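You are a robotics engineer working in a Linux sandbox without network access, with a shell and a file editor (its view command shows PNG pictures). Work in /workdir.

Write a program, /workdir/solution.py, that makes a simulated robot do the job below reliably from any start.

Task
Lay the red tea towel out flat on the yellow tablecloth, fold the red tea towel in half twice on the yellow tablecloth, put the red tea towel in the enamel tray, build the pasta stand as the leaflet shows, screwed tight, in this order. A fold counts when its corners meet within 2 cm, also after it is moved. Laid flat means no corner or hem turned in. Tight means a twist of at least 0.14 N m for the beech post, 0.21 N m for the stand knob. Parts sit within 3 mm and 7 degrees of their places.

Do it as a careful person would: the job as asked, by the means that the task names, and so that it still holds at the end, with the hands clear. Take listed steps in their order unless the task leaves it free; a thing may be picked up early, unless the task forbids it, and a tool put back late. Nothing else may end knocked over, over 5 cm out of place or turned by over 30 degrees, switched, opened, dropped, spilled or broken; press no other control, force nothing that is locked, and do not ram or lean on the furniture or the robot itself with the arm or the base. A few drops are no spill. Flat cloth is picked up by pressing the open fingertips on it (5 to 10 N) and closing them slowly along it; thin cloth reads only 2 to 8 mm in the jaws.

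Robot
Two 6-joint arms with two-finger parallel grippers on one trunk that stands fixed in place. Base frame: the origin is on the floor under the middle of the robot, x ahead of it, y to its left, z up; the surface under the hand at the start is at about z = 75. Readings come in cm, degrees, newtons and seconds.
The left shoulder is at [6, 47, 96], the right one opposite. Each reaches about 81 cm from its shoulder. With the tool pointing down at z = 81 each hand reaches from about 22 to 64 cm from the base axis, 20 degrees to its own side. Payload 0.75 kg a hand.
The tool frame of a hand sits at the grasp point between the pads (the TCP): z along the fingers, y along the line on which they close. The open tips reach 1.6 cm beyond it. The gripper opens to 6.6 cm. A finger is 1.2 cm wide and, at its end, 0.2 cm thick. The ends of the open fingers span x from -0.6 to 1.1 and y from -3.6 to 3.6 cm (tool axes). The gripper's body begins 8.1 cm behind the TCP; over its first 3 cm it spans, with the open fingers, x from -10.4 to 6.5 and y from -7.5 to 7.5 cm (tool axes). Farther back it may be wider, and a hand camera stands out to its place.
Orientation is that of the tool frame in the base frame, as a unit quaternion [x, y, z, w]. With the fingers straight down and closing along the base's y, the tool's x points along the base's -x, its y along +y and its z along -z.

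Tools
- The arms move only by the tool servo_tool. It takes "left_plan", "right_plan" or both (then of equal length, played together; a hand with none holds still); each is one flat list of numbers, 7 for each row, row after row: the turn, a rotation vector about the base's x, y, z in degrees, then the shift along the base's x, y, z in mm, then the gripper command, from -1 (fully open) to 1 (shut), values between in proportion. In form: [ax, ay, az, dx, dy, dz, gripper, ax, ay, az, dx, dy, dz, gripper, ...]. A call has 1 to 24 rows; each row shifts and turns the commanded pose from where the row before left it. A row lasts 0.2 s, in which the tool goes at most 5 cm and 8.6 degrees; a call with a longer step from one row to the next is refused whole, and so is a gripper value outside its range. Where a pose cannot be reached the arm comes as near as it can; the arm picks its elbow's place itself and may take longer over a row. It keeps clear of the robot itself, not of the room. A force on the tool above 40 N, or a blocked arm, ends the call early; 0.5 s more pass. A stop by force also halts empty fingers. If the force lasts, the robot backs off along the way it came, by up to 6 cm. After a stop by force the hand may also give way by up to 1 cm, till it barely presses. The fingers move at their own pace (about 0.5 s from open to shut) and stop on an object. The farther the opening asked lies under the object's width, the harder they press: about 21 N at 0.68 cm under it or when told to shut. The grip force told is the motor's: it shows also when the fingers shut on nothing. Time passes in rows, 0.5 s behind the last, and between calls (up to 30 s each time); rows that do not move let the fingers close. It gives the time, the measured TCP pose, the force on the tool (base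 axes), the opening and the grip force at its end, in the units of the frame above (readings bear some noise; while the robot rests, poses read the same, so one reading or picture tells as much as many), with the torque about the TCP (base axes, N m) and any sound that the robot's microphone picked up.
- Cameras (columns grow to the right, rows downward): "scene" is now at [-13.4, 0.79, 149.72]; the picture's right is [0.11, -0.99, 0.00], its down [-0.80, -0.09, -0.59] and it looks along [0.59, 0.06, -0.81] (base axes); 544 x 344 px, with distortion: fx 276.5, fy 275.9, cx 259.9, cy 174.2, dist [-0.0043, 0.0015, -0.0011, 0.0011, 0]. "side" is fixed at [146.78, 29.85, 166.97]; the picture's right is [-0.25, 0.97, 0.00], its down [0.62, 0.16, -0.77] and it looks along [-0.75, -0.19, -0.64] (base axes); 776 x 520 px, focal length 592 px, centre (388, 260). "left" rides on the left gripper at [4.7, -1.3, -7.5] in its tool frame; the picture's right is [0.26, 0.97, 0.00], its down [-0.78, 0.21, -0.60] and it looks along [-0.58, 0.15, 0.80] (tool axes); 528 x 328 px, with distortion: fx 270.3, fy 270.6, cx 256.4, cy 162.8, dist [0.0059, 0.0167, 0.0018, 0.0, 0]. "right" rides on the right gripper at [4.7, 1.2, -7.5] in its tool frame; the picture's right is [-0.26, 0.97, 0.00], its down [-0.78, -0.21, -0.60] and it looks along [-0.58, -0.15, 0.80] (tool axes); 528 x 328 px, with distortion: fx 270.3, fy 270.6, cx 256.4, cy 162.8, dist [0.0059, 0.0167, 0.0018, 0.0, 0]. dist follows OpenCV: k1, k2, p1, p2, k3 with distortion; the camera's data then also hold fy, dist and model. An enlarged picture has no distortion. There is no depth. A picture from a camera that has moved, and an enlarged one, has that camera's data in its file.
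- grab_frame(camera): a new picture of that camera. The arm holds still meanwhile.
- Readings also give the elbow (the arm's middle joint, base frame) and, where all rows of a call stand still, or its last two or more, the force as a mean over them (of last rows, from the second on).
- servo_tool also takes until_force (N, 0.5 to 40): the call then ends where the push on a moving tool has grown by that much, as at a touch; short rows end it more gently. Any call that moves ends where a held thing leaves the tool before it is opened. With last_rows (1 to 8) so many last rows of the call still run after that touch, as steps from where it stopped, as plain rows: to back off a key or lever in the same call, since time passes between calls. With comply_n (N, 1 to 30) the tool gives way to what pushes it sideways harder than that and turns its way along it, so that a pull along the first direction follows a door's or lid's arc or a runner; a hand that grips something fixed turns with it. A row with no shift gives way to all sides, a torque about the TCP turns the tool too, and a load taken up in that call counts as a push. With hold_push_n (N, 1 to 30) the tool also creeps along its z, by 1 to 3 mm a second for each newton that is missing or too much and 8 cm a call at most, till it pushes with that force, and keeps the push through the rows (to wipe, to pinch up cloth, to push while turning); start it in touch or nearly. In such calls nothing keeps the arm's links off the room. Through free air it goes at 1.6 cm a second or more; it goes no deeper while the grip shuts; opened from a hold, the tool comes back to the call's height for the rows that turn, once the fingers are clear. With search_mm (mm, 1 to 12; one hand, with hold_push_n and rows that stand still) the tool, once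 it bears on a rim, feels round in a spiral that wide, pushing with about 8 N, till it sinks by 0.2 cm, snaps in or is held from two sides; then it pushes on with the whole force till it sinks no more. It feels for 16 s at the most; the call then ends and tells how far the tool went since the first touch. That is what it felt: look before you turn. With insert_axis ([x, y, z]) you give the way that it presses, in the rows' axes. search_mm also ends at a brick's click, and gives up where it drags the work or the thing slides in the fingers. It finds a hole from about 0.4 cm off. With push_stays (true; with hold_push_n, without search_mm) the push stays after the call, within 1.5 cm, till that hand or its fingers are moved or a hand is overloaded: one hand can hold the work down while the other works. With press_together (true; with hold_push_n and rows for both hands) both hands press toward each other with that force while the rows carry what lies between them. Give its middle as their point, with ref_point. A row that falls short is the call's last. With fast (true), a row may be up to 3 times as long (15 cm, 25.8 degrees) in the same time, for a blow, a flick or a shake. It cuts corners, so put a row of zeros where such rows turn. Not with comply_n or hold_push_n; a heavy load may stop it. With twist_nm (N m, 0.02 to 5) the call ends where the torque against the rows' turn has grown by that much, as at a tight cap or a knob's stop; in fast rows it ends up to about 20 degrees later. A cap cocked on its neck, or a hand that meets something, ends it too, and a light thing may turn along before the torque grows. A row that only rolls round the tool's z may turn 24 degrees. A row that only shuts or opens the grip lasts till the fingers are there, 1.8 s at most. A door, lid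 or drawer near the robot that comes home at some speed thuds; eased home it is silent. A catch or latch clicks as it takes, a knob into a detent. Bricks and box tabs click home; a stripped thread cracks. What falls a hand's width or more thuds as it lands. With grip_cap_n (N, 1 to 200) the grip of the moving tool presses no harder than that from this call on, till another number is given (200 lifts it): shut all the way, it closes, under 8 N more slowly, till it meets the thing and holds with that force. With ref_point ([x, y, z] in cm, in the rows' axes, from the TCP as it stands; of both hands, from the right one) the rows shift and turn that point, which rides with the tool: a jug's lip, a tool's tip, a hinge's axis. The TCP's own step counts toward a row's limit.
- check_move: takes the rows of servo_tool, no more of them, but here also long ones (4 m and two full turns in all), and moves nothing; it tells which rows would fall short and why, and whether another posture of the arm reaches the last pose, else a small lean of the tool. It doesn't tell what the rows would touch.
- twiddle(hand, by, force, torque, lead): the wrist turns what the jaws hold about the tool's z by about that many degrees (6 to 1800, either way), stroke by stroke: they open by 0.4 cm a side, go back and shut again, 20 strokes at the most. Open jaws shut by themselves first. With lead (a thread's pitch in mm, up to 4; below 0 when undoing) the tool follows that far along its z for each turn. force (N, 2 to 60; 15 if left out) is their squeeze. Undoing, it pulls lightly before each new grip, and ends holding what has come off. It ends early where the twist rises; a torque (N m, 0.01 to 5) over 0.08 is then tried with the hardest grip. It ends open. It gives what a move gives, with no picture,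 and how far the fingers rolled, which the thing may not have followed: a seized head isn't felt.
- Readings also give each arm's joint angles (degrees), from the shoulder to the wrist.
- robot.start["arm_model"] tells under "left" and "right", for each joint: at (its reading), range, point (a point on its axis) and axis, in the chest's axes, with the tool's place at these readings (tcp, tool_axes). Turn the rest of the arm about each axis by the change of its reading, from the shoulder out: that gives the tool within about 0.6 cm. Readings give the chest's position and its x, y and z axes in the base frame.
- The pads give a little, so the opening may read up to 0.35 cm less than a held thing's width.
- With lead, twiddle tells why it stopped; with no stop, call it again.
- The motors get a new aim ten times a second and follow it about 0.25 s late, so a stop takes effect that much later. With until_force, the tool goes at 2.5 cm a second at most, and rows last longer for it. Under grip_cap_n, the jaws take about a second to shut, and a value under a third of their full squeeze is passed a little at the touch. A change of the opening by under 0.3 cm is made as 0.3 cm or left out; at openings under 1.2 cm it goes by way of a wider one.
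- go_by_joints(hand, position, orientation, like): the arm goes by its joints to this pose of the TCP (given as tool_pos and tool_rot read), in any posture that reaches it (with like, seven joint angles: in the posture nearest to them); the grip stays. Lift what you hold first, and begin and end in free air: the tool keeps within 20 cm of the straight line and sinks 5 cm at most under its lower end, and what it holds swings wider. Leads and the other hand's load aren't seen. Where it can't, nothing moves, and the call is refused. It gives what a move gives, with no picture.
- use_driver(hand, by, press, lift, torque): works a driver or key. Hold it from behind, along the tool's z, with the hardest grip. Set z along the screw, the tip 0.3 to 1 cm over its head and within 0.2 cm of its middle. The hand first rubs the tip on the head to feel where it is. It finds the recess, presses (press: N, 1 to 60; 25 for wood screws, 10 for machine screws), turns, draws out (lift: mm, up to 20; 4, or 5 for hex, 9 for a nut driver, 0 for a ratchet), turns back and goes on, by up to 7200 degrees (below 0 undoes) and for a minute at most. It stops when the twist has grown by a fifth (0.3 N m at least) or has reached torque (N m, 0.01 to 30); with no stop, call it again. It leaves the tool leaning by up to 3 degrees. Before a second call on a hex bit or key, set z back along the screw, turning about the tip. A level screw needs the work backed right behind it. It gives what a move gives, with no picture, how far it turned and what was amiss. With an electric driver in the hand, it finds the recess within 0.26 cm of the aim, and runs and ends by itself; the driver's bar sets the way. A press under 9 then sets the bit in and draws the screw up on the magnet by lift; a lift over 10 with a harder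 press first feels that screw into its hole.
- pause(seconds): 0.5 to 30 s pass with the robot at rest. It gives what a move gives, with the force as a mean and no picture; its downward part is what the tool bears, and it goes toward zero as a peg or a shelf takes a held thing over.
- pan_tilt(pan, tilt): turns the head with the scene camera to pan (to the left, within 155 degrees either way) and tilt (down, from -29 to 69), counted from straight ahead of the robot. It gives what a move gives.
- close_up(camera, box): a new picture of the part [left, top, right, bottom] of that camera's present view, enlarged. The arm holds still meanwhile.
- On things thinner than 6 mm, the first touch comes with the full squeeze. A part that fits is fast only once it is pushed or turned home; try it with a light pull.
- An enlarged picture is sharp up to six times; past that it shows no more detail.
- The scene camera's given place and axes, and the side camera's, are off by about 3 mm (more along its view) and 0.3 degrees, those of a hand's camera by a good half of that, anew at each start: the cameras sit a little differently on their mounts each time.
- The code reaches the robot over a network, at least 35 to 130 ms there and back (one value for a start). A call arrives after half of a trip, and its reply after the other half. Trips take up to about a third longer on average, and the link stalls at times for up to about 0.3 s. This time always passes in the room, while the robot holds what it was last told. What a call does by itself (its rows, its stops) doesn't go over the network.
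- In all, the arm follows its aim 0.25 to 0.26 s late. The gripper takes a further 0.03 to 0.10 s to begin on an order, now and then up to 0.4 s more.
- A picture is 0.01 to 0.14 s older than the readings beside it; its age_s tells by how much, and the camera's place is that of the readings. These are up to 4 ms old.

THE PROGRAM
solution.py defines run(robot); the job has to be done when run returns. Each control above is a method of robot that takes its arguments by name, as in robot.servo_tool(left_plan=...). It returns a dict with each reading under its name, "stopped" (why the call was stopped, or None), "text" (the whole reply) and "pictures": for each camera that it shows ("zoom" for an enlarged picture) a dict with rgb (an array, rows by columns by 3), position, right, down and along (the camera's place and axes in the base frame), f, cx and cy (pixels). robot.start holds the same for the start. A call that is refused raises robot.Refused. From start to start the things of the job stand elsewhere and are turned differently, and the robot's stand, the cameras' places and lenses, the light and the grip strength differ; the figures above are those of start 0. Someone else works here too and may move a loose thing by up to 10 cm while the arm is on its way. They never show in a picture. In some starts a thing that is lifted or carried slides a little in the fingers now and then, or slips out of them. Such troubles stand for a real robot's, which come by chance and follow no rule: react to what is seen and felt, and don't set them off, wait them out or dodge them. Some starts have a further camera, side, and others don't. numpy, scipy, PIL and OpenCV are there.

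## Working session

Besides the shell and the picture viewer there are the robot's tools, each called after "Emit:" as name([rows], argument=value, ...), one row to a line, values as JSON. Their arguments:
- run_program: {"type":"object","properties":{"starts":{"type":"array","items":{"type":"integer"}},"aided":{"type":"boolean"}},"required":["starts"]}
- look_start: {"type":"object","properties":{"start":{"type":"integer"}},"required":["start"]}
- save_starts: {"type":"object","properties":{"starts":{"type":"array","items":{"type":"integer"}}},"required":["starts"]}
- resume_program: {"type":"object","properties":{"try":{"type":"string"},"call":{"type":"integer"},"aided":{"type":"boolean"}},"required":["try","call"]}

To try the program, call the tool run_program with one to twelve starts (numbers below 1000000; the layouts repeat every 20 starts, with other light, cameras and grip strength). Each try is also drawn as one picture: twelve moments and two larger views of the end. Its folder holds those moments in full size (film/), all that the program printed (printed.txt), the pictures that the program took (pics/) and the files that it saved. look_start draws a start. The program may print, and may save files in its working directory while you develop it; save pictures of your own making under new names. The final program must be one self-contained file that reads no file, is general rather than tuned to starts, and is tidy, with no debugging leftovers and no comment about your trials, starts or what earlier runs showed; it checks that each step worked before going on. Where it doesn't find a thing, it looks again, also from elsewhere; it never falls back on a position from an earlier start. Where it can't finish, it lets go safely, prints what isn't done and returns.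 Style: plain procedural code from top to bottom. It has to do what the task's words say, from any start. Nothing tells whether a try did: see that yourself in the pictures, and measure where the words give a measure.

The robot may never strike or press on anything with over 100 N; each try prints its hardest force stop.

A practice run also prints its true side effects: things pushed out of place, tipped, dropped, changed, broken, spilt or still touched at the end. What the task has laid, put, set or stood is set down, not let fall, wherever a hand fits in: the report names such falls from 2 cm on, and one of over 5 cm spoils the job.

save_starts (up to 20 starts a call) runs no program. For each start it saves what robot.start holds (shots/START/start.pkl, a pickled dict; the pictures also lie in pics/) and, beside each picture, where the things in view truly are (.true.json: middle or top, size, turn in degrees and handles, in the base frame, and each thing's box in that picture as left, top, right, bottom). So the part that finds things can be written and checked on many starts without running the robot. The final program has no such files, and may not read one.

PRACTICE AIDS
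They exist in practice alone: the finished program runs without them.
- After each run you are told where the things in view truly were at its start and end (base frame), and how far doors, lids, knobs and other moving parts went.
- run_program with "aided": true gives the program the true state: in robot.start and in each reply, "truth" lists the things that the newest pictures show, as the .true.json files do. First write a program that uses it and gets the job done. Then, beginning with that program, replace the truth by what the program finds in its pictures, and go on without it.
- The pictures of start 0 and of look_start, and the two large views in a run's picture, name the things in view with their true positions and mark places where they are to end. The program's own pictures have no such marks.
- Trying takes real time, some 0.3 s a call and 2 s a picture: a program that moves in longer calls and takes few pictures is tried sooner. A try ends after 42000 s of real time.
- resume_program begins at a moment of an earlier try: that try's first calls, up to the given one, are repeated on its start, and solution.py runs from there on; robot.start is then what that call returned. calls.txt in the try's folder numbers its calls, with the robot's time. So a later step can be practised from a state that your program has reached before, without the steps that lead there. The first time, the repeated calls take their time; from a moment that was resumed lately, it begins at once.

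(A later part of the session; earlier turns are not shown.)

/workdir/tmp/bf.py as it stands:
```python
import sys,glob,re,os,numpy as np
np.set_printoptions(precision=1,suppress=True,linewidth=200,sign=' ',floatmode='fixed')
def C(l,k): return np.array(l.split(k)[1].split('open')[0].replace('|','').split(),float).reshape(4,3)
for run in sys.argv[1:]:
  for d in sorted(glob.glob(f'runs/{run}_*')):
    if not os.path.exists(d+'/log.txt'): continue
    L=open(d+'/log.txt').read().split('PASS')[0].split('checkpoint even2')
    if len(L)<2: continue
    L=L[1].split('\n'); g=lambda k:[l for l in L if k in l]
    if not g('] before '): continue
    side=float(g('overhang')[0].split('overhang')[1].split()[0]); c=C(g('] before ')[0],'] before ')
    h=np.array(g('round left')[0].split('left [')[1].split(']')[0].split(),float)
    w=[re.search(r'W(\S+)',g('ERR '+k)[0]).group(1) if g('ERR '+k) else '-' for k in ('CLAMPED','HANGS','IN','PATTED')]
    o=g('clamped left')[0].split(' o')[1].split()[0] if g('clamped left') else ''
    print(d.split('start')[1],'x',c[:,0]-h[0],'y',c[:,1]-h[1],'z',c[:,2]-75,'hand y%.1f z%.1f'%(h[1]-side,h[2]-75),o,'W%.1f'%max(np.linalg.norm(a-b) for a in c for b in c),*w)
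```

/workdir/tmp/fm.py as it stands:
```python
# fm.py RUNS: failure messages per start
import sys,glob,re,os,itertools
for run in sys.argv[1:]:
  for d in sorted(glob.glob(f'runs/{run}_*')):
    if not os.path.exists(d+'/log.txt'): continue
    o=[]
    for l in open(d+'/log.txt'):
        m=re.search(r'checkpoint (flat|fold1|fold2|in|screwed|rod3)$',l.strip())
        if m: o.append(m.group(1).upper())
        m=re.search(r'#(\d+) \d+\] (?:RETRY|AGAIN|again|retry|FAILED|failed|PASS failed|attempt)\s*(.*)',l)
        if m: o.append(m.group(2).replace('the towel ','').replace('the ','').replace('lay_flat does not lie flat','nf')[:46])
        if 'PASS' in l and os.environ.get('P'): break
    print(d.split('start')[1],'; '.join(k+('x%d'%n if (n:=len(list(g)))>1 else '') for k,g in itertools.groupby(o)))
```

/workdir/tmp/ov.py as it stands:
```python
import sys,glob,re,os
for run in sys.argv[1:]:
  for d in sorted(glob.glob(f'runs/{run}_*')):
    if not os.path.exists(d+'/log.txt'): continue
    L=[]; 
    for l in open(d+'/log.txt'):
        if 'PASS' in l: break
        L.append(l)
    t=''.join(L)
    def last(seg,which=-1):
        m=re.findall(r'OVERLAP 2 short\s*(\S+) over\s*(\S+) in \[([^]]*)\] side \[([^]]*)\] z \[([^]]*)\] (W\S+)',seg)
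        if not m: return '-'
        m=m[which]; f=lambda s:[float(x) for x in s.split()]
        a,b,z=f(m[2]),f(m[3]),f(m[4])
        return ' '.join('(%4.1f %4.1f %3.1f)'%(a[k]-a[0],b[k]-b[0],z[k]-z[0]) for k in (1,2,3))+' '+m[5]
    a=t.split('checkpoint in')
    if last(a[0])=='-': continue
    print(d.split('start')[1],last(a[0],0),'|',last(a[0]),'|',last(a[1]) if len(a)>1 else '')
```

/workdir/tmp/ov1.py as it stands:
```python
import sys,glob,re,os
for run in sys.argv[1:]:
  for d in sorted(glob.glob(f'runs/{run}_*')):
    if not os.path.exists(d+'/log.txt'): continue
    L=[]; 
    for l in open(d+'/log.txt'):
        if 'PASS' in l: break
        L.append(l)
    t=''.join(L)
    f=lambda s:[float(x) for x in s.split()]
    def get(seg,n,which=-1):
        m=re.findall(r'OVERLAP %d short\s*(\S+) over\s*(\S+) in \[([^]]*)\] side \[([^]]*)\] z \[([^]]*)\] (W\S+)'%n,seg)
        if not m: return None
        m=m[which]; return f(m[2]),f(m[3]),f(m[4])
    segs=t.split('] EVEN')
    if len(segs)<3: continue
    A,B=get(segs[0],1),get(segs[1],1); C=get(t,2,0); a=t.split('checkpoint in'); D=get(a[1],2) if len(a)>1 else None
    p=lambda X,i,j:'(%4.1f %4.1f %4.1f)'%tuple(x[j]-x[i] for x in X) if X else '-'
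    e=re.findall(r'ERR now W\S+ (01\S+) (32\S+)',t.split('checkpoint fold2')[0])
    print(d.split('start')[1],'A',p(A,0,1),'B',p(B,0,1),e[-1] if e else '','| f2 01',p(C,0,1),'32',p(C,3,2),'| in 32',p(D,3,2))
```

```bash
cd /workdir; python3 tmp/fm.py 157 2>&1 | cut -c1-220 | head -90; python3 tmp/ov.py 157 2>&1 | cut -c1-220; python3 tmp/bf.py 157 2>&1 | cut -c1-220
```

```text
260 does not lie flat; FLAT; FOLD1; FOLD2; IN; SCREWED; a rod does not go into hub; ROD3
261 tray did not come along; FLAT; FOLD1; FOLD2; IN; SCREWED; fingers miss rod; an arm was stopped on its way; ROD3
262 FLAT; FOLD1; FOLD2; IN; SCREWED; ROD3
264 FLAT; FOLD1; FOLD2; IN; SCREWED; ROD3
265 FLAT; FOLD1; FOLD2; IN; is not in tray; SCREWED; ROD3
272 FLAT; FOLD1; FOLD2; IN; SCREWED; a rod does not go into hubx3; ROD3; a rod is missing
273 FLAT; FOLD1; FOLD2; IN; SCREWED; a rod does not go into hub; ROD3
274 tray did not come along; FLAT; FOLD1; FOLD2; IN; fingers miss postx3
275 does not lie flat; slipped from a hand; FLAT; FOLD1; FOLD2; IN; is not in tray; an arm was stopped on its way; knob is not foundx5
276 slipped from a hand; FLAT; FOLD1; FOLD2; IN; fingers miss knob; SCREWED; a rod has slipped in fingersx7; an arm was stopped on its way; a rod has slipped in fingers; ROD3
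277 FLAT; FOLD1; FOLD2; IN; hub does not go on; SCREWED; ROD3
279 tray did not come along; does not lie flatx2; FLAT; FOLD1; FOLD2; IN; knob is not where it was; SCREWED; ROD3
260 ( 0.6  0.0 0.2) (-2.3  0.9 0.7) ( 1.3 -0.1 2.4) W4.1 | ( 0.5 -0.1 0.2) (-2.7  1.1 0.0) ( 0.2 -0.2 2.2) W3.9 | ( 0.6  0.1 0.2) (-1.3  1.5 1.9) ( 0.5  0.1 1.7) W3.0
261 ( 0.3  0.4 0.2) (-0.8  1.1 0.8) (-0.4  0.1 1.1) W1.6 | ( 0.3  0.4 0.2) (-0.8  1.0 0.8) (-0.4  0.1 1.1) W1.6 | ( 0.3  0.6 0.2) (-0.6  1.7 0.2) ( 0.2  0.5 1.0) W1.8
262 ( 0.2  0.4 0.2) (-0.4  1.2 0.4) ( 1.3 -0.8 1.1) W2.7 | ( 0.1  0.4 0.2) (-0.5  1.2 0.3) ( 0.4 -0.4 1.1) W2.0 | ( 0.1  0.6 0.1) (-0.1  1.4 0.2) ( 0.9  0.0 0.3) W1.7
264 ( 0.2  0.2 0.2) (-1.2  1.7 1.2) (-0.3  1.1 1.1) W2.4 | ( 0.1  0.1 0.2) (-1.3  1.7 0.0) (-1.2  1.7 1.1) W2.3 | (-0.3  0.4 0.2) (-1.7  1.8 0.2) (-1.0  1.6 0.5) W2.5
265 ( 1.4 -1.0 0.3) (-1.9  2.5 0.9) ( 1.1  3.3 0.5) W4.9 | ( 0.8 -0.7 0.5) (-2.6  3.0 0.1) ( 1.0  3.1 0.7) W5.0 | -
272 ( 1.0 -0.4 0.1) (-3.0  0.9 -0.1) ( 0.1 -0.3 1.4) W4.2 | ( 0.8 -0.3 0.1) (-2.8  1.0 -0.1) (-0.1 -0.2 1.5) W3.8 | ( 1.0 -0.3 0.1) (-0.2  2.1 3.2) ( 0.0 -0.3 0.9) W4.1
273 ( 2.8 -1.1 0.2) (-1.4  3.4 0.0) ( 3.8 -0.3 0.4) W6.4 | ( 2.6 -1.0 0.1) (-3.4  3.6 -0.5) ( 1.0 -4.6 0.0) W9.3 | (-2.9 -8.1 0.0) (-1.8 -2.4 0.1) (-4.4 -10.6 0.0) W11.4
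274 ( 0.2  0.4 0.2) ( 0.1  0.8 0.9) ( 1.8 -0.6 0.3) W2.3 | ( 0.2  0.4 0.2) ( 0.0  0.7 0.5) ( 0.7 -0.3 0.8) W1.3 | ( 0.0  0.5 0.2) ( 0.0 -0.1 2.2) ( 0.2 -1.4 1.2) W2.2
275 ( 2.1 -0.7 -0.3) (-1.5  0.9 0.7) (13.6  3.5 1.1) W15.4 | ( 2.0 -0.5 -0.2) (-1.9  0.9 -0.3) (13.5  3.8 1.4) W15.7 | -
276 ( 0.1 -0.2 0.1) (-1.5  0.8 0.6) (-0.7  0.0 1.2) W1.9 | ( 0.1 -0.2 0.1) (-1.5  0.8 0.6) (-0.7  0.0 1.2) W1.9 | ( 0.2  0.0 0.2) (-1.2  1.0 0.6) ( 0.0  0.1 1.0) W1.7
277 ( 0.0  0.3 0.2) (-0.1  0.2 0.4) ( 1.9 -1.2 1.5) W2.8 | ( 0.0  0.3 0.2) (-0.1  0.1 0.3) ( 1.3 -0.7 1.5) W2.1 | ( 0.1  0.4 0.2) ( 0.1 -0.2 0.4) ( 0.6 -1.4 1.1) W2.0
279 ( 0.1  0.2 0.1) (-0.4  0.1 0.4) ( 1.3 -1.7 1.2) W2.5 | ( 0.1  0.2 0.2) (-0.4  0.2 0.5) ( 0.8 -1.3 1.3) W2.0 | ( 0.1  0.5 0.1) (-0.3  0.4 0.3) ( 1.0 -0.9 0.9) W2.0
260 x [-0.9 -0.4 -3.7 -0.8] y [ 2.0  2.7  2.4  3.5] z [-2.7 -1.5 -2.5  1.7] hand y0.6 z-0.3 0.49 W5.2 3.8 3.9 3.2 3.0
261 x [-0.6 -0.6 -1.9 -0.9] y [-0.3  1.9  2.1  2.7] z [-3.3 -1.5 -1.2 -0.7] hand y0.8 z0.0 0.5 W4.0 3.3 3.3 1.8 1.8
262 x [-1.0 -1.1 -1.9 -0.2] y [ 3.2  2.8  2.5  3.5] z [-1.3 -0.9 -0.6  0.0] hand y0.7 z-0.3 0.58 W2.1 1.8 1.8 1.8 1.7
264 x [ 0.4  0.3 -2.0 -1.8] y [ 0.1  1.8  1.6  2.0] z [-3.6 -1.5 -1.4  0.1] hand y0.8 z-0.4 0.51 W4.7 4.0 4.0 2.6 2.5
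265 x [ 1.0  2.1 -2.9 -0.4] y [ 1.8  2.8  2.5  0.1] z [-2.5 -1.0 -1.4  0.8] hand y0.7 z-0.4 0.47 W5.0 5.4 5.4 5.9 -
272 x [-1.9 -0.9 -4.8 -2.2] y [ 1.0  2.1  2.3  3.0] z [-3.0 -1.5 -2.2 -0.5] hand y0.9 z-0.2 0.48 W4.0 4.2 4.5 3.8 4.1
273 x [-3.1 -0.3 -7.8 -0.7] y [ 0.2  0.8 -0.8  3.5] z [-1.5 -0.7 -0.2 -3.3] hand y0.9 z0.0 0.37 W8.9 9.0 7.6 11.5 11.4
274 x [-0.2 -0.3 -0.6  0.7] y [ 1.1  1.9  1.9  2.1] z [-4.0 -2.5 -2.0 -2.1] hand y0.5 z-0.1 0.55 W2.3 1.5 1.5 1.8 2.2
275 x [-2.2 -0.1 -4.1 10.0] y [ 2.5  2.5  2.0 -4.5] z [-0.9 -0.9 -1.2  1.8] hand y0.7 z-0.2 0.41 W15.8 11.9 4.4 3.8 -
276 x [-0.5 -0.2 -2.1 -1.1] y [ 2.4  2.9  3.2  3.7] z [-2.3 -1.3 -0.8 -0.4] hand y0.8 z-0.3 0.48 W2.4 2.1 2.2 1.6 1.7
277 x [-2.0 -2.1 -2.1 -0.6] y [ 2.2  2.4  2.6  3.4] z [-3.3 -2.4 -2.3 -1.0] hand y0.7 z-0.2 0.46 W2.9 1.2 1.1 2.4 2.0
279 x [-1.5 -1.6 -2.0  0.0] y [ 2.7  2.7  3.1  4.1] z [-1.8 -1.3 -1.3  1.2] hand y0.6 z-0.2 0.46 W3.6 1.7 1.6 2.0 2.0
```

```bash
cd /workdir; sed -n 1,420p src/towel.py
```

```text
# ---------------------------------------------------------------- handling the towel

FINGERTIP = vec(0.35, 0, TIP)
INSET = 1.6  # how far from its ends an edge is held
BITE = {1: 4.7, 2: 4.5}
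LEAD = {1: 0.0, 2: 0.4}
SPARE = {1: vec(0.55, 1.15), 2: vec(0.15, 0.15)}
ASKEW = -6
DIAGONAL = 36.5  # the angle between the towel's length and its diagonal
PINNED = 5.2  # how far from its corners the folded towel is pressed to slide it
SQUEEZE = 10  # N; a harder grip snags the cloth


def fingertips(hand, point, height, yaw, tilt=None):
    """The tool pose with the fingertips at that height over point, closing across yaw; the fingers lean only as far as the reach asks.

    With a tilt, the hand is tipped away from the robot by that, or by as much as keeps it clear of the robot.
    """
    point = at_height(point, TABLE + height)
    out = bearing(point - shoulder(hand))
    toward = out + wrap(yaw - out, 180) * (height < 1 or tilt is not None)
    least = 3 * max(height - 38, 0) - 3 * max(21 - apart(point, shoulder(hand)), 0) * (1 < height < 15 and tilt is None)
    tipped = LEVEL if tilt is None else rot((0, np.clip(6 * (26.3 - point[0]), tilt, 32), 0))
    for lean in range(32 if hand == "right" and height < 1 else int(least), 84, 2):
        R = tipped @ rot(lean * heading(toward - 90)) @ tool(yaw)
        if norm(point - R @ (FINGERTIP + 20 * UP) - shoulder(hand)) < REACH - np.clip(1.7 - height / 12, 1, 1.5):
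            break
    return point - R @ FINGERTIP, R


def tips(hand):
    p, R = pose(hand)
    return p + R @ FINGERTIP


def yaw_of(hand):
    return bearing(pose(hand)[1][:, 1]) - 90


def on_table(x, y):
    """A place on the tablecloth, counted from the table's edge and from the board with the stand's parts."""
    return vec(S["edge"] + x, S["board"] + y, TABLE)


def approach(goals, opening):
    """Brings the hands to a little above their poses, and makes sure that the towel still lies as last seen."""
    travel({hand: (p - 0.7 * at_height(R[:, 2], 0) + 4 * UP, R) for hand, (p, R) in goals.items()}, TABLE + 8, opening=opening)
    need(not vacated(S["towel"]), "the towel has been moved")


def descend(goals):
    """Lowers the fingertips to their poses 0.7 cm over the towel; leaning fingers slide forward as they press, and stay back by that."""
    reach({hand: (p - 0.7 * at_height(R[:, 2], 0), R) for hand, (p, R) in goals.items()}, 0.4, 2.0)


def hover(goals):
    approach(goals, 0)
    descend(goals)


def bear(plans, push, **options):
    """Plays rows, {hand: rows}, while the fingertips keep up a push on the cloth."""
    stopped = call("servo_tool", **{hand + "_plan": rows for hand, rows in plans.items()}, hold_push_n=push, insert_axis=[0, 0, -1], **options)["stopped"]
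    hs('bear')
    for hand in plans:
        pushed(hand, -UP)
    return not stopped


def press(slopes, push):
    """Presses the open fingertips on the cloth, and turns each hand till its closing line has its slope, {hand: degrees}."""
    for k in range(4):
        lines = {hand: pose(hand)[1][:, 1] for hand in slopes}
        turns = {hand: turn_onto(y, unit(at_height(y, 0)) + np.radians(slopes[hand]) * UP) for hand, y in lines.items()}
        if k and all(norm(rotvec(turns[hand])) < 0.4 and S["force"][hand][2] > 0.7 * push for hand in slopes):
            break
        bear({hand: row((ORIGIN, LEVEL), (ORIGIN, turn), S["grip"][hand], 8 / max(norm(rotvec(turn)), 8)) + still([S["grip"][hand]] * (2 if k else 4))
              for hand, turn in turns.items()}, push, push_stays=True)


def close_along(drifts, push, gentle, lead):
    """Shuts the pressed fingers slowly, if gentle with less force; each hand goes along by its drift for each cm that they shut."""
    for _ in range(3):
        start = max(S["opening"][hand] for hand in drifts)
        openings = [start, *np.arange(start - 0.55, 1.2, -0.55), 0]
        plans = {hand: [row((ORIGIN, LEVEL), ((a - max(b, 0.6) + 2 * lead * (a == start)) * drift, LEVEL), max(b, 1.25 * gentle))
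                        for a, b in zip(openings, openings[1:])] for hand, drift in drifts.items()}
        if bear({hand: sum(rows, []) + [0.0] * 6 + rows[-1][6:] for hand, rows in plans.items()}, push):
            break
    if gentle:
        bear({hand: still([0] * 3) for hand in drifts}, 1.5, grip_cap_n=SQUEEZE)
    S["grip"].update(dict.fromkeys(drifts, 0))


def unjam(hands, most=0.45):
    """Cloth that stands crosswise keeps the jaws from gripping; it falls in line when they open a little and shut again."""
    for _ in range(2):
        jammed = [hand for hand in hands if S["opening"][hand] > most + angle(pose(hand)[1][:, 2], -UP) / 120]
        if jammed:
            bear({hand: still([2.2, 0]) for hand in jammed}, 5)


def closing_along(way, point, hand):
    """The yaw at which a hand's jaws close along a way at that point."""
    return bearing(way) + (90 if angle(way, heading(bearing(point - shoulder(hand)) - 60)) < 130 else -90)


def cloth_at(m, point):
    """The map of the towel round point; against the white tray only its red checks tell."""
    return m["checks" if point[2] > TABLE else "towel"]


def edge_off(hand, point, inward):
    """How much farther inward than point the hand's own camera shows the towel's edge."""
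    shown = places(np.argwhere(cloth_at(table_map(look(hand), point[2] + 0.2), point))) - point
    along = (shown @ inward)[(abs(shown @ np.cross(UP, inward)) < 0.8) & (abs(shown @ inward) < 2.5)]
    off = np.percentile(along, 3) - 0.15 if len(along) > 25 else 0.0
    log('edge off', hand, off, len(along))
    return off * (abs(off) < 1.6)


def gather(edges, layers=1, gentle=True, bite=5.4, lead=0.0, exact=False):
    """Takes the cloth by its edge, {hand: (point, the way inward)}: one finger pins it that far in, and the other sweeps the edge up to that."""
    goals, slopes, gap = {}, {}, min(OPEN - bite, 1.3)
    for hand, (point, inward) in edges.items():
        goals[hand] = fingertips(hand, point + (bite - gap) / 2 * inward, 0.7, closing_along(inward, point, max(edges)))
        slopes[hand] = max(0.8 * layers - 0.3, 0) * np.sign(goals[hand][1][:, 1] @ inward)
    approach(goals, bite + gap)
    descend({hand: (p + (exact and edge_off(hand, *edges[hand])) * edges[hand][1], R) for hand, (p, R) in goals.items()})
    press(slopes, 7)
    hs("pressed"); peek(layers == 2)
    close_along({hand: inward / 2 for hand, (_, inward) in edges.items()}, 7, gentle, lead)
    if min(S["opening"][hand] for hand in edges) < 0.15:
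        let_go(*edges)
        raise Failed("a hand did not get hold of the towel")


def rub(points, yaw, tilt=None):
    """Takes the pressed fingertips to their points, {hand: point}."""
    goals = {hand: fingertips(hand, point, 0.7, yaw, tilt) for hand, point in points.items()}
    follow(lines({hand: [(p + (tips(hand)[2] - TABLE - 0.7) * UP, R)] for hand, (p, R) in goals.items()}, 0.9),
           rest=0, hold_push_n=4, insert_axis=[0, 0, -1], push_stays=True)
    for hand in points:
        pushed(hand, -UP)


def stroke(path, turn=0.0, within=0.7):
    """The left hand presses its shut fingertips on the towel and slides it along the path, turning with it."""
    yaws = bearing(path[0] - shoulder("left")) + turn * np.linspace(-0.5, 0.5, len(path))
    hover({"left": fingertips("left", path[0], 0.7, yaws[0])})
    bear({"left": still([0] * 5)}, 4, push_stays=True)
    for point, yaw in [*zip(path[1:], yaws[1:]), (path[-1], yaws[-1])]:
        if apart(point, tips("left")) > within:
            rub({"left": point}, yaw)
            hs('stroked')
    rise(["left"], TABLE + 5, rest=0)


def let_go(*hands, width=5.0):
    S["grip"].update(dict.fromkeys(hands, width))
    call("servo_tool", **{hand + "_plan": still([width]) for hand in hands}, grip_cap_n=200)


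def aside(*hands):
    """Takes hands just out of the scene camera's view of the towel."""
    spots = dict(left=(vec(25, 13, -3), tool(25)), right=(vec(20, 35, -3), tool(70)))
    goals = {hand: (shoulder(hand) + p, R) for hand, (p, R) in spots.items() if hand in hands and norm(shoulder(hand) + p - pose(hand)[0]) > 3}
    if goals:
        travel(goals, TABLE + 9, 4.7)


def let_down():
    """Sets down on the table what the hands may still hold of the towel, and takes them aside."""
    heights = {hand: tips(hand)[2] - TABLE for hand in HANDS if S["grip"][hand] == 0 and S["opening"][hand] > 0.08}
    if max(heights.values(), default=0) > 4.5:
        aside(*(hand for hand in HANDS if hand not in heights))
        by = (on_table(8, 11) - tips(max(heights))) * (max(heights.values()) > 12)
        carry({hand: [fingertips(hand, tips(hand) + by, h, yaw_of(hand)) for h in (height, 3)] for hand, height in heights.items()}, 3)
    if heights:
        let_go(*heights)
    aside(*HANDS)


def see_table():
    return look("scene", box_corners((20, 68), (4, 62), (TABLE,)))


def vacated(outline):
    """Whether bare tablecloth now shows within the outline of a thing."""
    bare = table_map(see_table(), outline[0, 2])["bare"]
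    within = cv2.erode(filled(cells(outline), bare).astype(np.uint8), disc(0.6))
    log('vacated', within[bare].sum() * CELL ** 2)
    return within[bare].sum() * CELL ** 2 > 12


def towel_in(pic):
    """The towel's outline, its corners counter-clockwise from the near right one, and how much is missing of their tips."""
    m = table_map(pic)
    outline = S["towel"] = places(largest(m["towel"]))
    need(len(outline) > 100, "the towel is not to be seen")
    corners = places(four_corners(cells(outline)))
    corners, cut = sharp_corners(outline, np.roll(corners, -np.argmin(corners[:, 0] + corners[:, 1]), 0))
    tw('seen', corners)
    return dict(map=m, outline=outline, corners=corners, cut=cut)


def see_towel():
    let_down()
    return towel_in(see_table())


def see_tray():
    let_down()
    tray = tray_in(see_table())
    if not tray:
        park()
        tray = tray_in(look("scene", box_corners((20, 75), (25, 76), (TABLE,))))
    log('tray', tray)
    need(tray, "the tray is not to be seen")
    return tray


def area_in(outline):
    return cv2.contourArea(outline[:, :2].astype(np.float32))


def same_place(tray, other, within):
    return apart(tray[0], other[0]) < within and abs(wrap(tray[1] - other[1], 180)) < 5 * within


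def move_tray(goal):
    """Slides the tray by its wall to the goal, turning it where it is farthest from the board, and notes where it first stood."""
    tray = see_tray()
    if not same_place(tray, goal, 2):
        middle, yaw = min(tray, goal, key=lambda at: at[0][1])
        clear = vec(middle[0], 0.3 * middle[1] + 0.7 * max(tray[0][1], goal[0][1]), TABLE), yaw
        steps = zip(*([*np.linspace(a, b, 5), *np.linspace(b, c, 5)[1:]] for a, b, c in zip(tray, clear, goal)))
        (p, R), *path = [(at_height(middle + heading(yaw + 90) * TRAY[1] / 2, TABLE + RIM + 0.3), tool(yaw)) for middle, yaw in steps]
        travel({"left": (p + 4 * UP, R)}, TABLE + 10, opening=3.4)
        need(not vacated(rectangle(tray[0] + RIM * UP, tray[1], TRAY)), "the tray has been moved")
        reach({"left": (p, R)}, step=1.5)
        S.setdefault("home", tray)
        grip("left", 0)
        carry({"left": path}, 1.2)
        let_go("left", width=3)
        need(same_place(see_tray(), goal, 2), "the tray did not come along")


def both(steps, step=2.5, exact=False, tilt=None, **options):
    """Both hands carry the towel; each step gives the places of the right and the left fingertips."""
    paths = {hand: [fingertips(hand, pair[k], pair[k][2] - TABLE, bearing(pair[1] - pair[0]) + S["twist"][hand], tilt) for pair in steps]
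             for k, hand in enumerate(("right", "left"))}
    need(carry(paths, step, **options), "the towel slipped from a hand")
    for _ in range(2 * exact):
        hs('  exact?')
        paths = {hand: path[-1:] for hand, path in paths.items() if norm(pose(hand)[0] - path[-1][0]) > 0.4}
        need(not paths or carry(paths, 1.0), "the towel slipped from a hand")


def both_tips():
    return np.array([tips("right"), tips("left")])


def raised(pair, x, height):
    """Two places on the table, moved ahead by x and lifted to height; either may differ between the two."""
    return np.c_[pair[:, 0] + x, pair[:, 1], np.zeros(2) + TABLE + height]


def take_edge(towel, inset):
    """Both hands gather the near edge and lift it; the left end may be rolled in, and is taken that far from its side."""
    corners = towel["corners"]
    v = unit(corners[3] - corners[0])
    u = np.cross(v, UP)
    ahead, beside = (towel["outline"] - corners[0]) @ u, (towel["outline"] - corners[0]) @ v
    right = corners[0] + (INSET + beside[(abs(ahead - 5.4) < 1) & (beside < 4)].max(initial=0)) * v
    gather(dict(right=(right, u), left=(corners[3] - inset * v, u)))
    unjam(HANDS)
    hs('pinched')
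    S["twist"] = {hand: wrap(yaw_of(hand) - bearing(tips("left") - tips("right"))) for hand in HANDS}
    held, back = both_tips(), min(both_tips()[:, 0].min() - S["edge"] - 0.5, 7)
    both([raised(held, -0.5, 1.5)], 1.2, rest=0)
    both([raised(held, -back / 2, 4.5), raised(held, -back, 6)], 1.2, True)


def level_pair(x, y, span):
    return np.array([on_table(x, y), on_table(x, y + span)])


def spread(most):
    """Moves the left hand away from the right one till both feel the pull of the edge between them; returns the span at which it is just taut."""
    way, felt, pull = unit(at_height(tips("left") - tips("right"), 0)), [], np.zeros(2)
    while apart(tips("left"), tips("right")) < most and (pull < (2, 1.2)).any():
        need(not shift("left", 1.0 * way)["stopped"] and min(S["opening"].values()) > 0.08, "the towel slipped from a hand")
        felt.append(vec(S["force"]["right"] @ way, -S["force"]["left"] @ way))
        pull = felt[-1] - np.median(felt[:-1] or felt, 0)
        hs('spread')
    return apart(tips("left"), tips("right")) - max(pull.min(), 0) / 8 + 0.1


# ---------------------------------------------------------------- laying flat and folding

FLING = ((10, 0.8, 37.5), (20, 1.6, 37.5), (25, 2, 37.2), (25, 2, 34.5), (22, 2, 27), (18, 2, 20), (13, 2, 14), (9, 2, 9), (5, 1.5, 5.5), (1.5, 1.5, 4), (-2, 1.5, 3.8))
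TURN = ((27.4, 28), (33.5, 25.3), (37.3, 21), (37.5, 16))


def is_flat(towel):
    short = np.tile(TOWEL, 2) - sides_of(towel["corners"])
    log('flat?', short, towel["cut"], area_in(towel["outline"]) / np.prod(TOWEL))
    return towel["cut"].max() < 1.3 and short.max() < 2.2 and area_in(towel["outline"]) > 0.9 * np.prod(TOWEL)


def lies_along(towel):
    """Whether the towel lies at about its full length, with a short edge toward the robot."""
    corners = towel["corners"]
    return (sides_of(corners) > (29.5, 0, 25, 11)).all() and abs(bearing(corners[1] - corners[0])) < 45


def tip_of(towel, way):
    """The point of the towel that lies farthest that way, and the way inward from it."""
    outline = towel["outline"]
    tip = outline[np.argmax(outline @ way)]
    return tip, unit(outline[abs(np.linalg.norm(outline - tip, axis=1) - 5) < 1].mean(0) - tip)


def draw_out(by):
    """Lifts the towel by what the left hand holds and lays it down trailing, that far off its usual place; returns the tip that hung lowest."""
    held, yaw, start = tips("left"), yaw_of("left"), on_table(-1, 1) + by
    up = [(held, 3, yaw), (0.8 * held + 0.2 * start, 25, yaw), (0.4 * held + 0.6 * start, 46, 90), (start, 46, 90)]
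    for way in (up, [(start + run * heading(24), 46 - 0.9 * run, 100) for run in (23, 47)]):
        need(carry({"left": [fingertips("left", *at) for at in way]}, rest=4), "the towel slipped from the hand")
    hs('rope'); tw('rope')
    return tip_of(towel_in(see_table()), heading(205))


def take_diagonal(towel):
    """Gets two opposite corners out of a heap, or by its top layer out of a packet: what hangs lowest is a corner, and from a corner the opposite one."""
    (tip, inward), by, goal = tip_of(towel, heading(145)), ORIGIN, on_table(4, 2.5)
    if area_in(towel["outline"]) < 0.35 * np.prod(TOWEL):
        gather(dict(left=(tip + 4 * inward, inward)), 0, bite=3.2)
    else:
        gather(dict(left=(tip, inward)), bite=4.2)
    for k in range(6):
        tip, inward = draw_out(by)
        log('ROPE', apart(tip, tips("left")), tip - goal)
        if apart(tip, tips("left")) < 35 + 4 * (S["opening"]["left"] > 0.45):
            gather(dict(left=tip_of(see_towel(), heading(205 + 25 * (-1) ** k))), bite=3.6)
            by = ORIGIN
        elif apart(tip, goal) > 3:
            by = by + goal - tip
        else:
            return gather(dict(right=(tip, heading(np.clip(bearing(inward), -10, 12)))))
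    raise Failed("no corner of the towel came free")


def take_corners(towel):
    """Draws the towel up over the table's edge by its diagonal, which lays out its other corners, and takes the one next to the right hand's."""
    take_diagonal(towel)
    hs('pinched')
    S["twist"] = dict.fromkeys(HANDS, 0)
    ways = dict(right=((tips("right"), 4), (on_table(6, 4), 26), (on_table(4.5, 2.5), 31)), left=((on_table(41, 14), 8), (on_table(36, 20), 26), (on_table(24, 34), 31)))
    need(carry({hand: [fingertips(hand, *at, 95) for at in way] for hand, way in ways.items()}), "the towel slipped from a hand")
    both([raised(level_pair(4.5, 2.5, 39), 0, 31)], rest=5)
    sv('diag')
    both([raised(level_pair(4.5, 2.5, span), x, height) for span, x, height in ((39, -6.5, 31), (39, -6.5, 21), (39, 0, 13), (39, 9, 9), (33, 17, 6))], 1.8)
    let_go("left")
    aside("left")
    gather(dict(left=tip_of(towel_in(see_table()), heading(215))), bite=3.6)
    hs('pinched')
    need(carry({"left": [fingertips("left", tips("left") + vec(4, 3, 0), 8, 100)]}), "the towel slipped from the hand")


def fling_out():
    """Hangs the towel by the edge that the hands hold and swings it out onto the tablecloth, so that this edge falls over the table's."""
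    pair = level_pair(3.7, 3, min(apart(*both_tips()) - 0.5, 19))
    both([raised(pair, 8, 14), raised(pair, 8, 28), raised(pair, 0, 37.5)], 3.5)
    pair[1] = pair[0] + vec(-1, spread(TOWEL[1] - 3.5), 0)
    both([raised(pair, 0, 37.5)], 1.5)
    call("pause", seconds=1.0)
    hs('hang'); tw('hang', None, 0)
    both([raised(pair + vec(0, y, 0), x, height) for x, y, height in FLING], 14.5, fast=True)
    let_go(*HANDS)
    attempt(draw_up, TOWEL[0])


def draw_on(corners, by):
    """Draws the towel away from the robot by the middle of its far edge."""
    start = corners[1:3].mean(0) - 1.5 * np.cross(unit(corners[2] - corners[1]), UP)
    stroke([start, start + np.clip(by, 2, 12) * heading(0)])


def draw_up(length):
    """Draws the towel's near edge up over the table's edge, which turns out hems and corners."""
    corners = see_towel()["corners"]
    draw_on(corners, S["edge"] + 2.5 + length * unit(corners[2] - corners[1])[1] - corners[1:3, 0].min())


def inside_corner(corners, k):
    return corners[k] + 2 * (unit(corners[k - 1] - corners[k]) + unit(corners[k - 3] - corners[k]))


def bring_near():
    """Slides the towel till both hands can take its near edge, and returns what is seen of it then."""
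    goal = on_table(3.2, 2.6)
    for _ in range(5):
        towel = see_towel()
        corners = towel["corners"]
        if corners[::3, 0].min() < goal[0] - 1.9:
            draw_on(corners, goal[0] + 1 - corners[::3, 0].min())
        elif apart(corners[0], shoulder("right")) > apart(goal, shoulder("right")) + 1.5 or corners[0, 1] < goal[1] - 1.6:
            leading = 3 * (bearing(goal - corners[0]) % 360 < 150)
            stroke(inside_corner(corners, leading) + np.array([ORIGIN, goal - corners[0]]), -np.clip(bearing(corners[1] - corners[0]), -35, 35))
        else:
            return towel
    raise Failed("the towel is not where both hands reach it")


def lay_flat():
    """Shakes the towel out by its near edge; if that is not free, or four such shakes have not helped, by two corners."""
```

```bash
cd /workdir; python3 tmp/ov1.py 157 2>&1 | cut -c1-220; python3 tmp/g2.py 157 2>&1 | cut -c1-220
```

```text
260 A (-0.9  0.2  0.2) B ( 0.9 -0.2  0.8) ('01:0.9(0.2,-0.9,-0.2)', '32:1.2(-0.6,0.7,-0.8)') | f2 01 ( 0.6  0.0  0.2) 32 (-3.6  1.0 -1.7) | in 32 (-1.8  1.4  0.2)
261 A (-0.2  0.2  0.5) B ( 1.1 -0.2  0.7) ('01:0.6(-0.2,-0.3,-0.5)', '32:1.3(-0.7,0.8,-0.7)') | f2 01 ( 0.3  0.4  0.2) 32 (-0.4  1.0 -0.3) | in 32 (-0.8  1.2 -0.8)
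262 A ( 0.3 -0.1  0.1) B ( 1.1  0.4  0.6) ('01:0.4(0.0,0.3,-0.2)', '32:1.3(-0.2,1.1,-0.6)') | f2 01 ( 0.2  0.4  0.2) 32 (-1.7  2.0 -0.7) | in 32 (-1.0  1.4 -0.1)
264 A (-0.1  0.0  0.2) B ( 0.6 -0.2  0.5) ('01:0.2(0.1,-0.1,-0.2)', '32:0.8(-0.4,0.4,-0.5)') | f2 01 ( 0.2  0.2  0.2) 32 (-0.9  0.6  0.1) | in 32 (-0.7  0.2 -0.3)
265 A (-0.8  0.2  0.4) B ( 0.4 -0.5  0.2) ('01:1.0(0.2,-0.9,-0.4)', '32:0.6(-0.6,0.1,-0.2)') | f2 01 ( 1.4 -1.0  0.3) 32 (-3.0 -0.8  0.4) | in 32 -
272 A (-0.6 -0.1  0.2) B ( 0.3 -0.1  0.7) ('01:0.6(0.2,-0.5,-0.3)', '32:0.8(-0.2,0.2,-0.7)') | f2 01 ( 1.0 -0.4  0.1) 32 (-3.1  1.2 -1.5) | in 32 (-0.2  2.4  2.3)
273 A (-0.7  0.2  0.2) B ( 0.4 -0.4  0.7) ('01:0.7(0.1,-0.7,-0.2)', '32:0.9(-0.6,0.1,-0.7)') | f2 01 ( 2.8 -1.1  0.2) 32 (-5.2  3.7 -0.4) | in 32 ( 2.6  8.2  0.1)
274 A ( 0.3  0.2  1.0) B ( 1.1  0.1  0.5) ('01:1.0(-0.3,0.1,-1.0)', '32:1.2(-0.5,1.0,-0.5)') | f2 01 ( 0.2  0.4  0.2) 32 (-1.7  1.4  0.6) | in 32 (-0.2  1.3  1.0)
275 A ( 0.5 -0.3  0.0) B ( 0.3  0.2  0.5) ('01:0.6(0.0,0.6,0.0)', '32:0.6(0.0,0.4,-0.5)') | f2 01 ( 2.1 -0.7 -0.3) 32 (-15.1 -2.6 -0.4) | in 32 -
276 A (-0.7  0.1  0.1) B ( 0.7 -0.2  0.7) ('01:0.7(0.3,-0.6,-0.2)', '32:1.0(-0.5,0.5,-0.7)') | f2 01 ( 0.1 -0.2  0.1) 32 (-0.8  0.8 -0.6) | in 32 (-1.2  0.9 -0.4)
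277 A (-0.2 -0.6  0.3) B ( 0.5  0.3  0.6) ('01:0.7(0.6,0.0,-0.4)', '32:0.8(0.0,0.6,-0.6)') | f2 01 ( 0.0  0.3  0.2) 32 (-2.0  1.4 -1.1) | in 32 (-0.5  1.2 -0.7)
279 A (-0.4 -0.1  0.3) B ( 0.5  0.1  0.4) ('01:0.5(0.3,-0.3,-0.3)', '32:0.7(-0.2,0.5,-0.4)') | f2 01 ( 0.1  0.2  0.1) 32 (-1.7  1.8 -0.8) | in 32 (-1.3  1.3 -0.6)
260 bite 5.0 5.2 z2 0.9 t0.7 o 1.12 1.03 1.03 drawn ( 0.9 1.7  2.3) ( 6.0 -2.0 -8.9) 01 0.6 | c1 0.6 D 3.6 lat 1.0 z3 2.4
261 bite 5.0 5.2 z2 0.8 t0.8 o 0.71 0.47 0.47 drawn ( 1.5 2.1  0.9) ( 1.3 3.4  0.3) 01 0.2 | c1 0.3 D 0.4 lat 1.0 z3 1.1
262 bite 4.5 5.0 z2 0.7 t0.5 o 1.10 0.29 0.29 drawn ( 0.5 2.4  3.7) ( 1.5 4.4  0.4) 01 0.1 | c1 0.2 D 1.7 lat 2.0 z3 1.1
264 bite 4.4 4.4 z2 0.7 t0.3 o 0.65 0.45 0.45 drawn ( 1.0 2.2  0.8) ( 0.9 3.5  0.2) 01 0.0 | c1 0.2 D 0.9 lat 0.6 z3 1.1
265 bite 5.0 4.5 z2 0.7 t0.4 o 0.42 0.40 0.39 drawn ( 0.4 2.7  1.9) (-0.1 1.7  2.1) 01 1.5 | c1 1.4 D 3.0 lat -0.8 z3 0.5
272 bite 4.3 4.4 z2 0.8 t0.3 o 1.10 1.03 1.03 drawn ( 0.2 2.0  3.2) ( 4.5 -6.6 -9.2) 01 0.9 | c1 1.0 D 3.1 lat 1.2 z3 1.4
273 bite 4.8 4.4 z2 0.8 t1.2 o 0.78 0.43 0.43 drawn ( 0.5 0.2  2.1) ( 1.0 3.5  1.5) 01 2.9 | c1 2.8 D 5.2 lat 3.7 z3 0.4
274 bite 5.5 5.7 z2 0.5 t1.2 o 0.69 0.67 0.64 drawn ( 2.5 2.5  0.1) ( 2.6 3.7 -0.3) 01 0.4 | c1 0.2 D 1.7 lat 1.4 z3 0.3
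275 bite 4.8 5.2 z2 0.6 t1.0 o 1.03 1.13 1.13 drawn ( 1.5 2.8  2.4) ( 9.4 -2.2 -9.1) 01 2.1 | c1 2.1 D 15.1 lat -2.6 z3 1.1
276 bite 4.7 4.8 z2 0.6 t0.3 o 0.64 0.44 0.44 drawn ( 1.4 2.7  0.6) ( 1.0 3.8  0.1) 01 0.0 | c1 0.1 D 0.8 lat 0.8 z3 1.2
277 bite 4.2 4.8 z2 0.8 t0.8 o 0.29 0.29 0.29 drawn ( 0.0 3.2  3.2) ( 1.2 4.4  0.3) 01 0.0 | c1 0.0 D 2.0 lat 1.4 z3 1.5
279 bite 5.0 5.4 z2 0.5 t0.8 o 1.19 0.30 0.30 drawn ( 0.7 2.6  3.5) ( 1.4 4.3  0.5) 01 0.0 | c1 0.1 D 1.7 lat 1.8 z3 1.2
```

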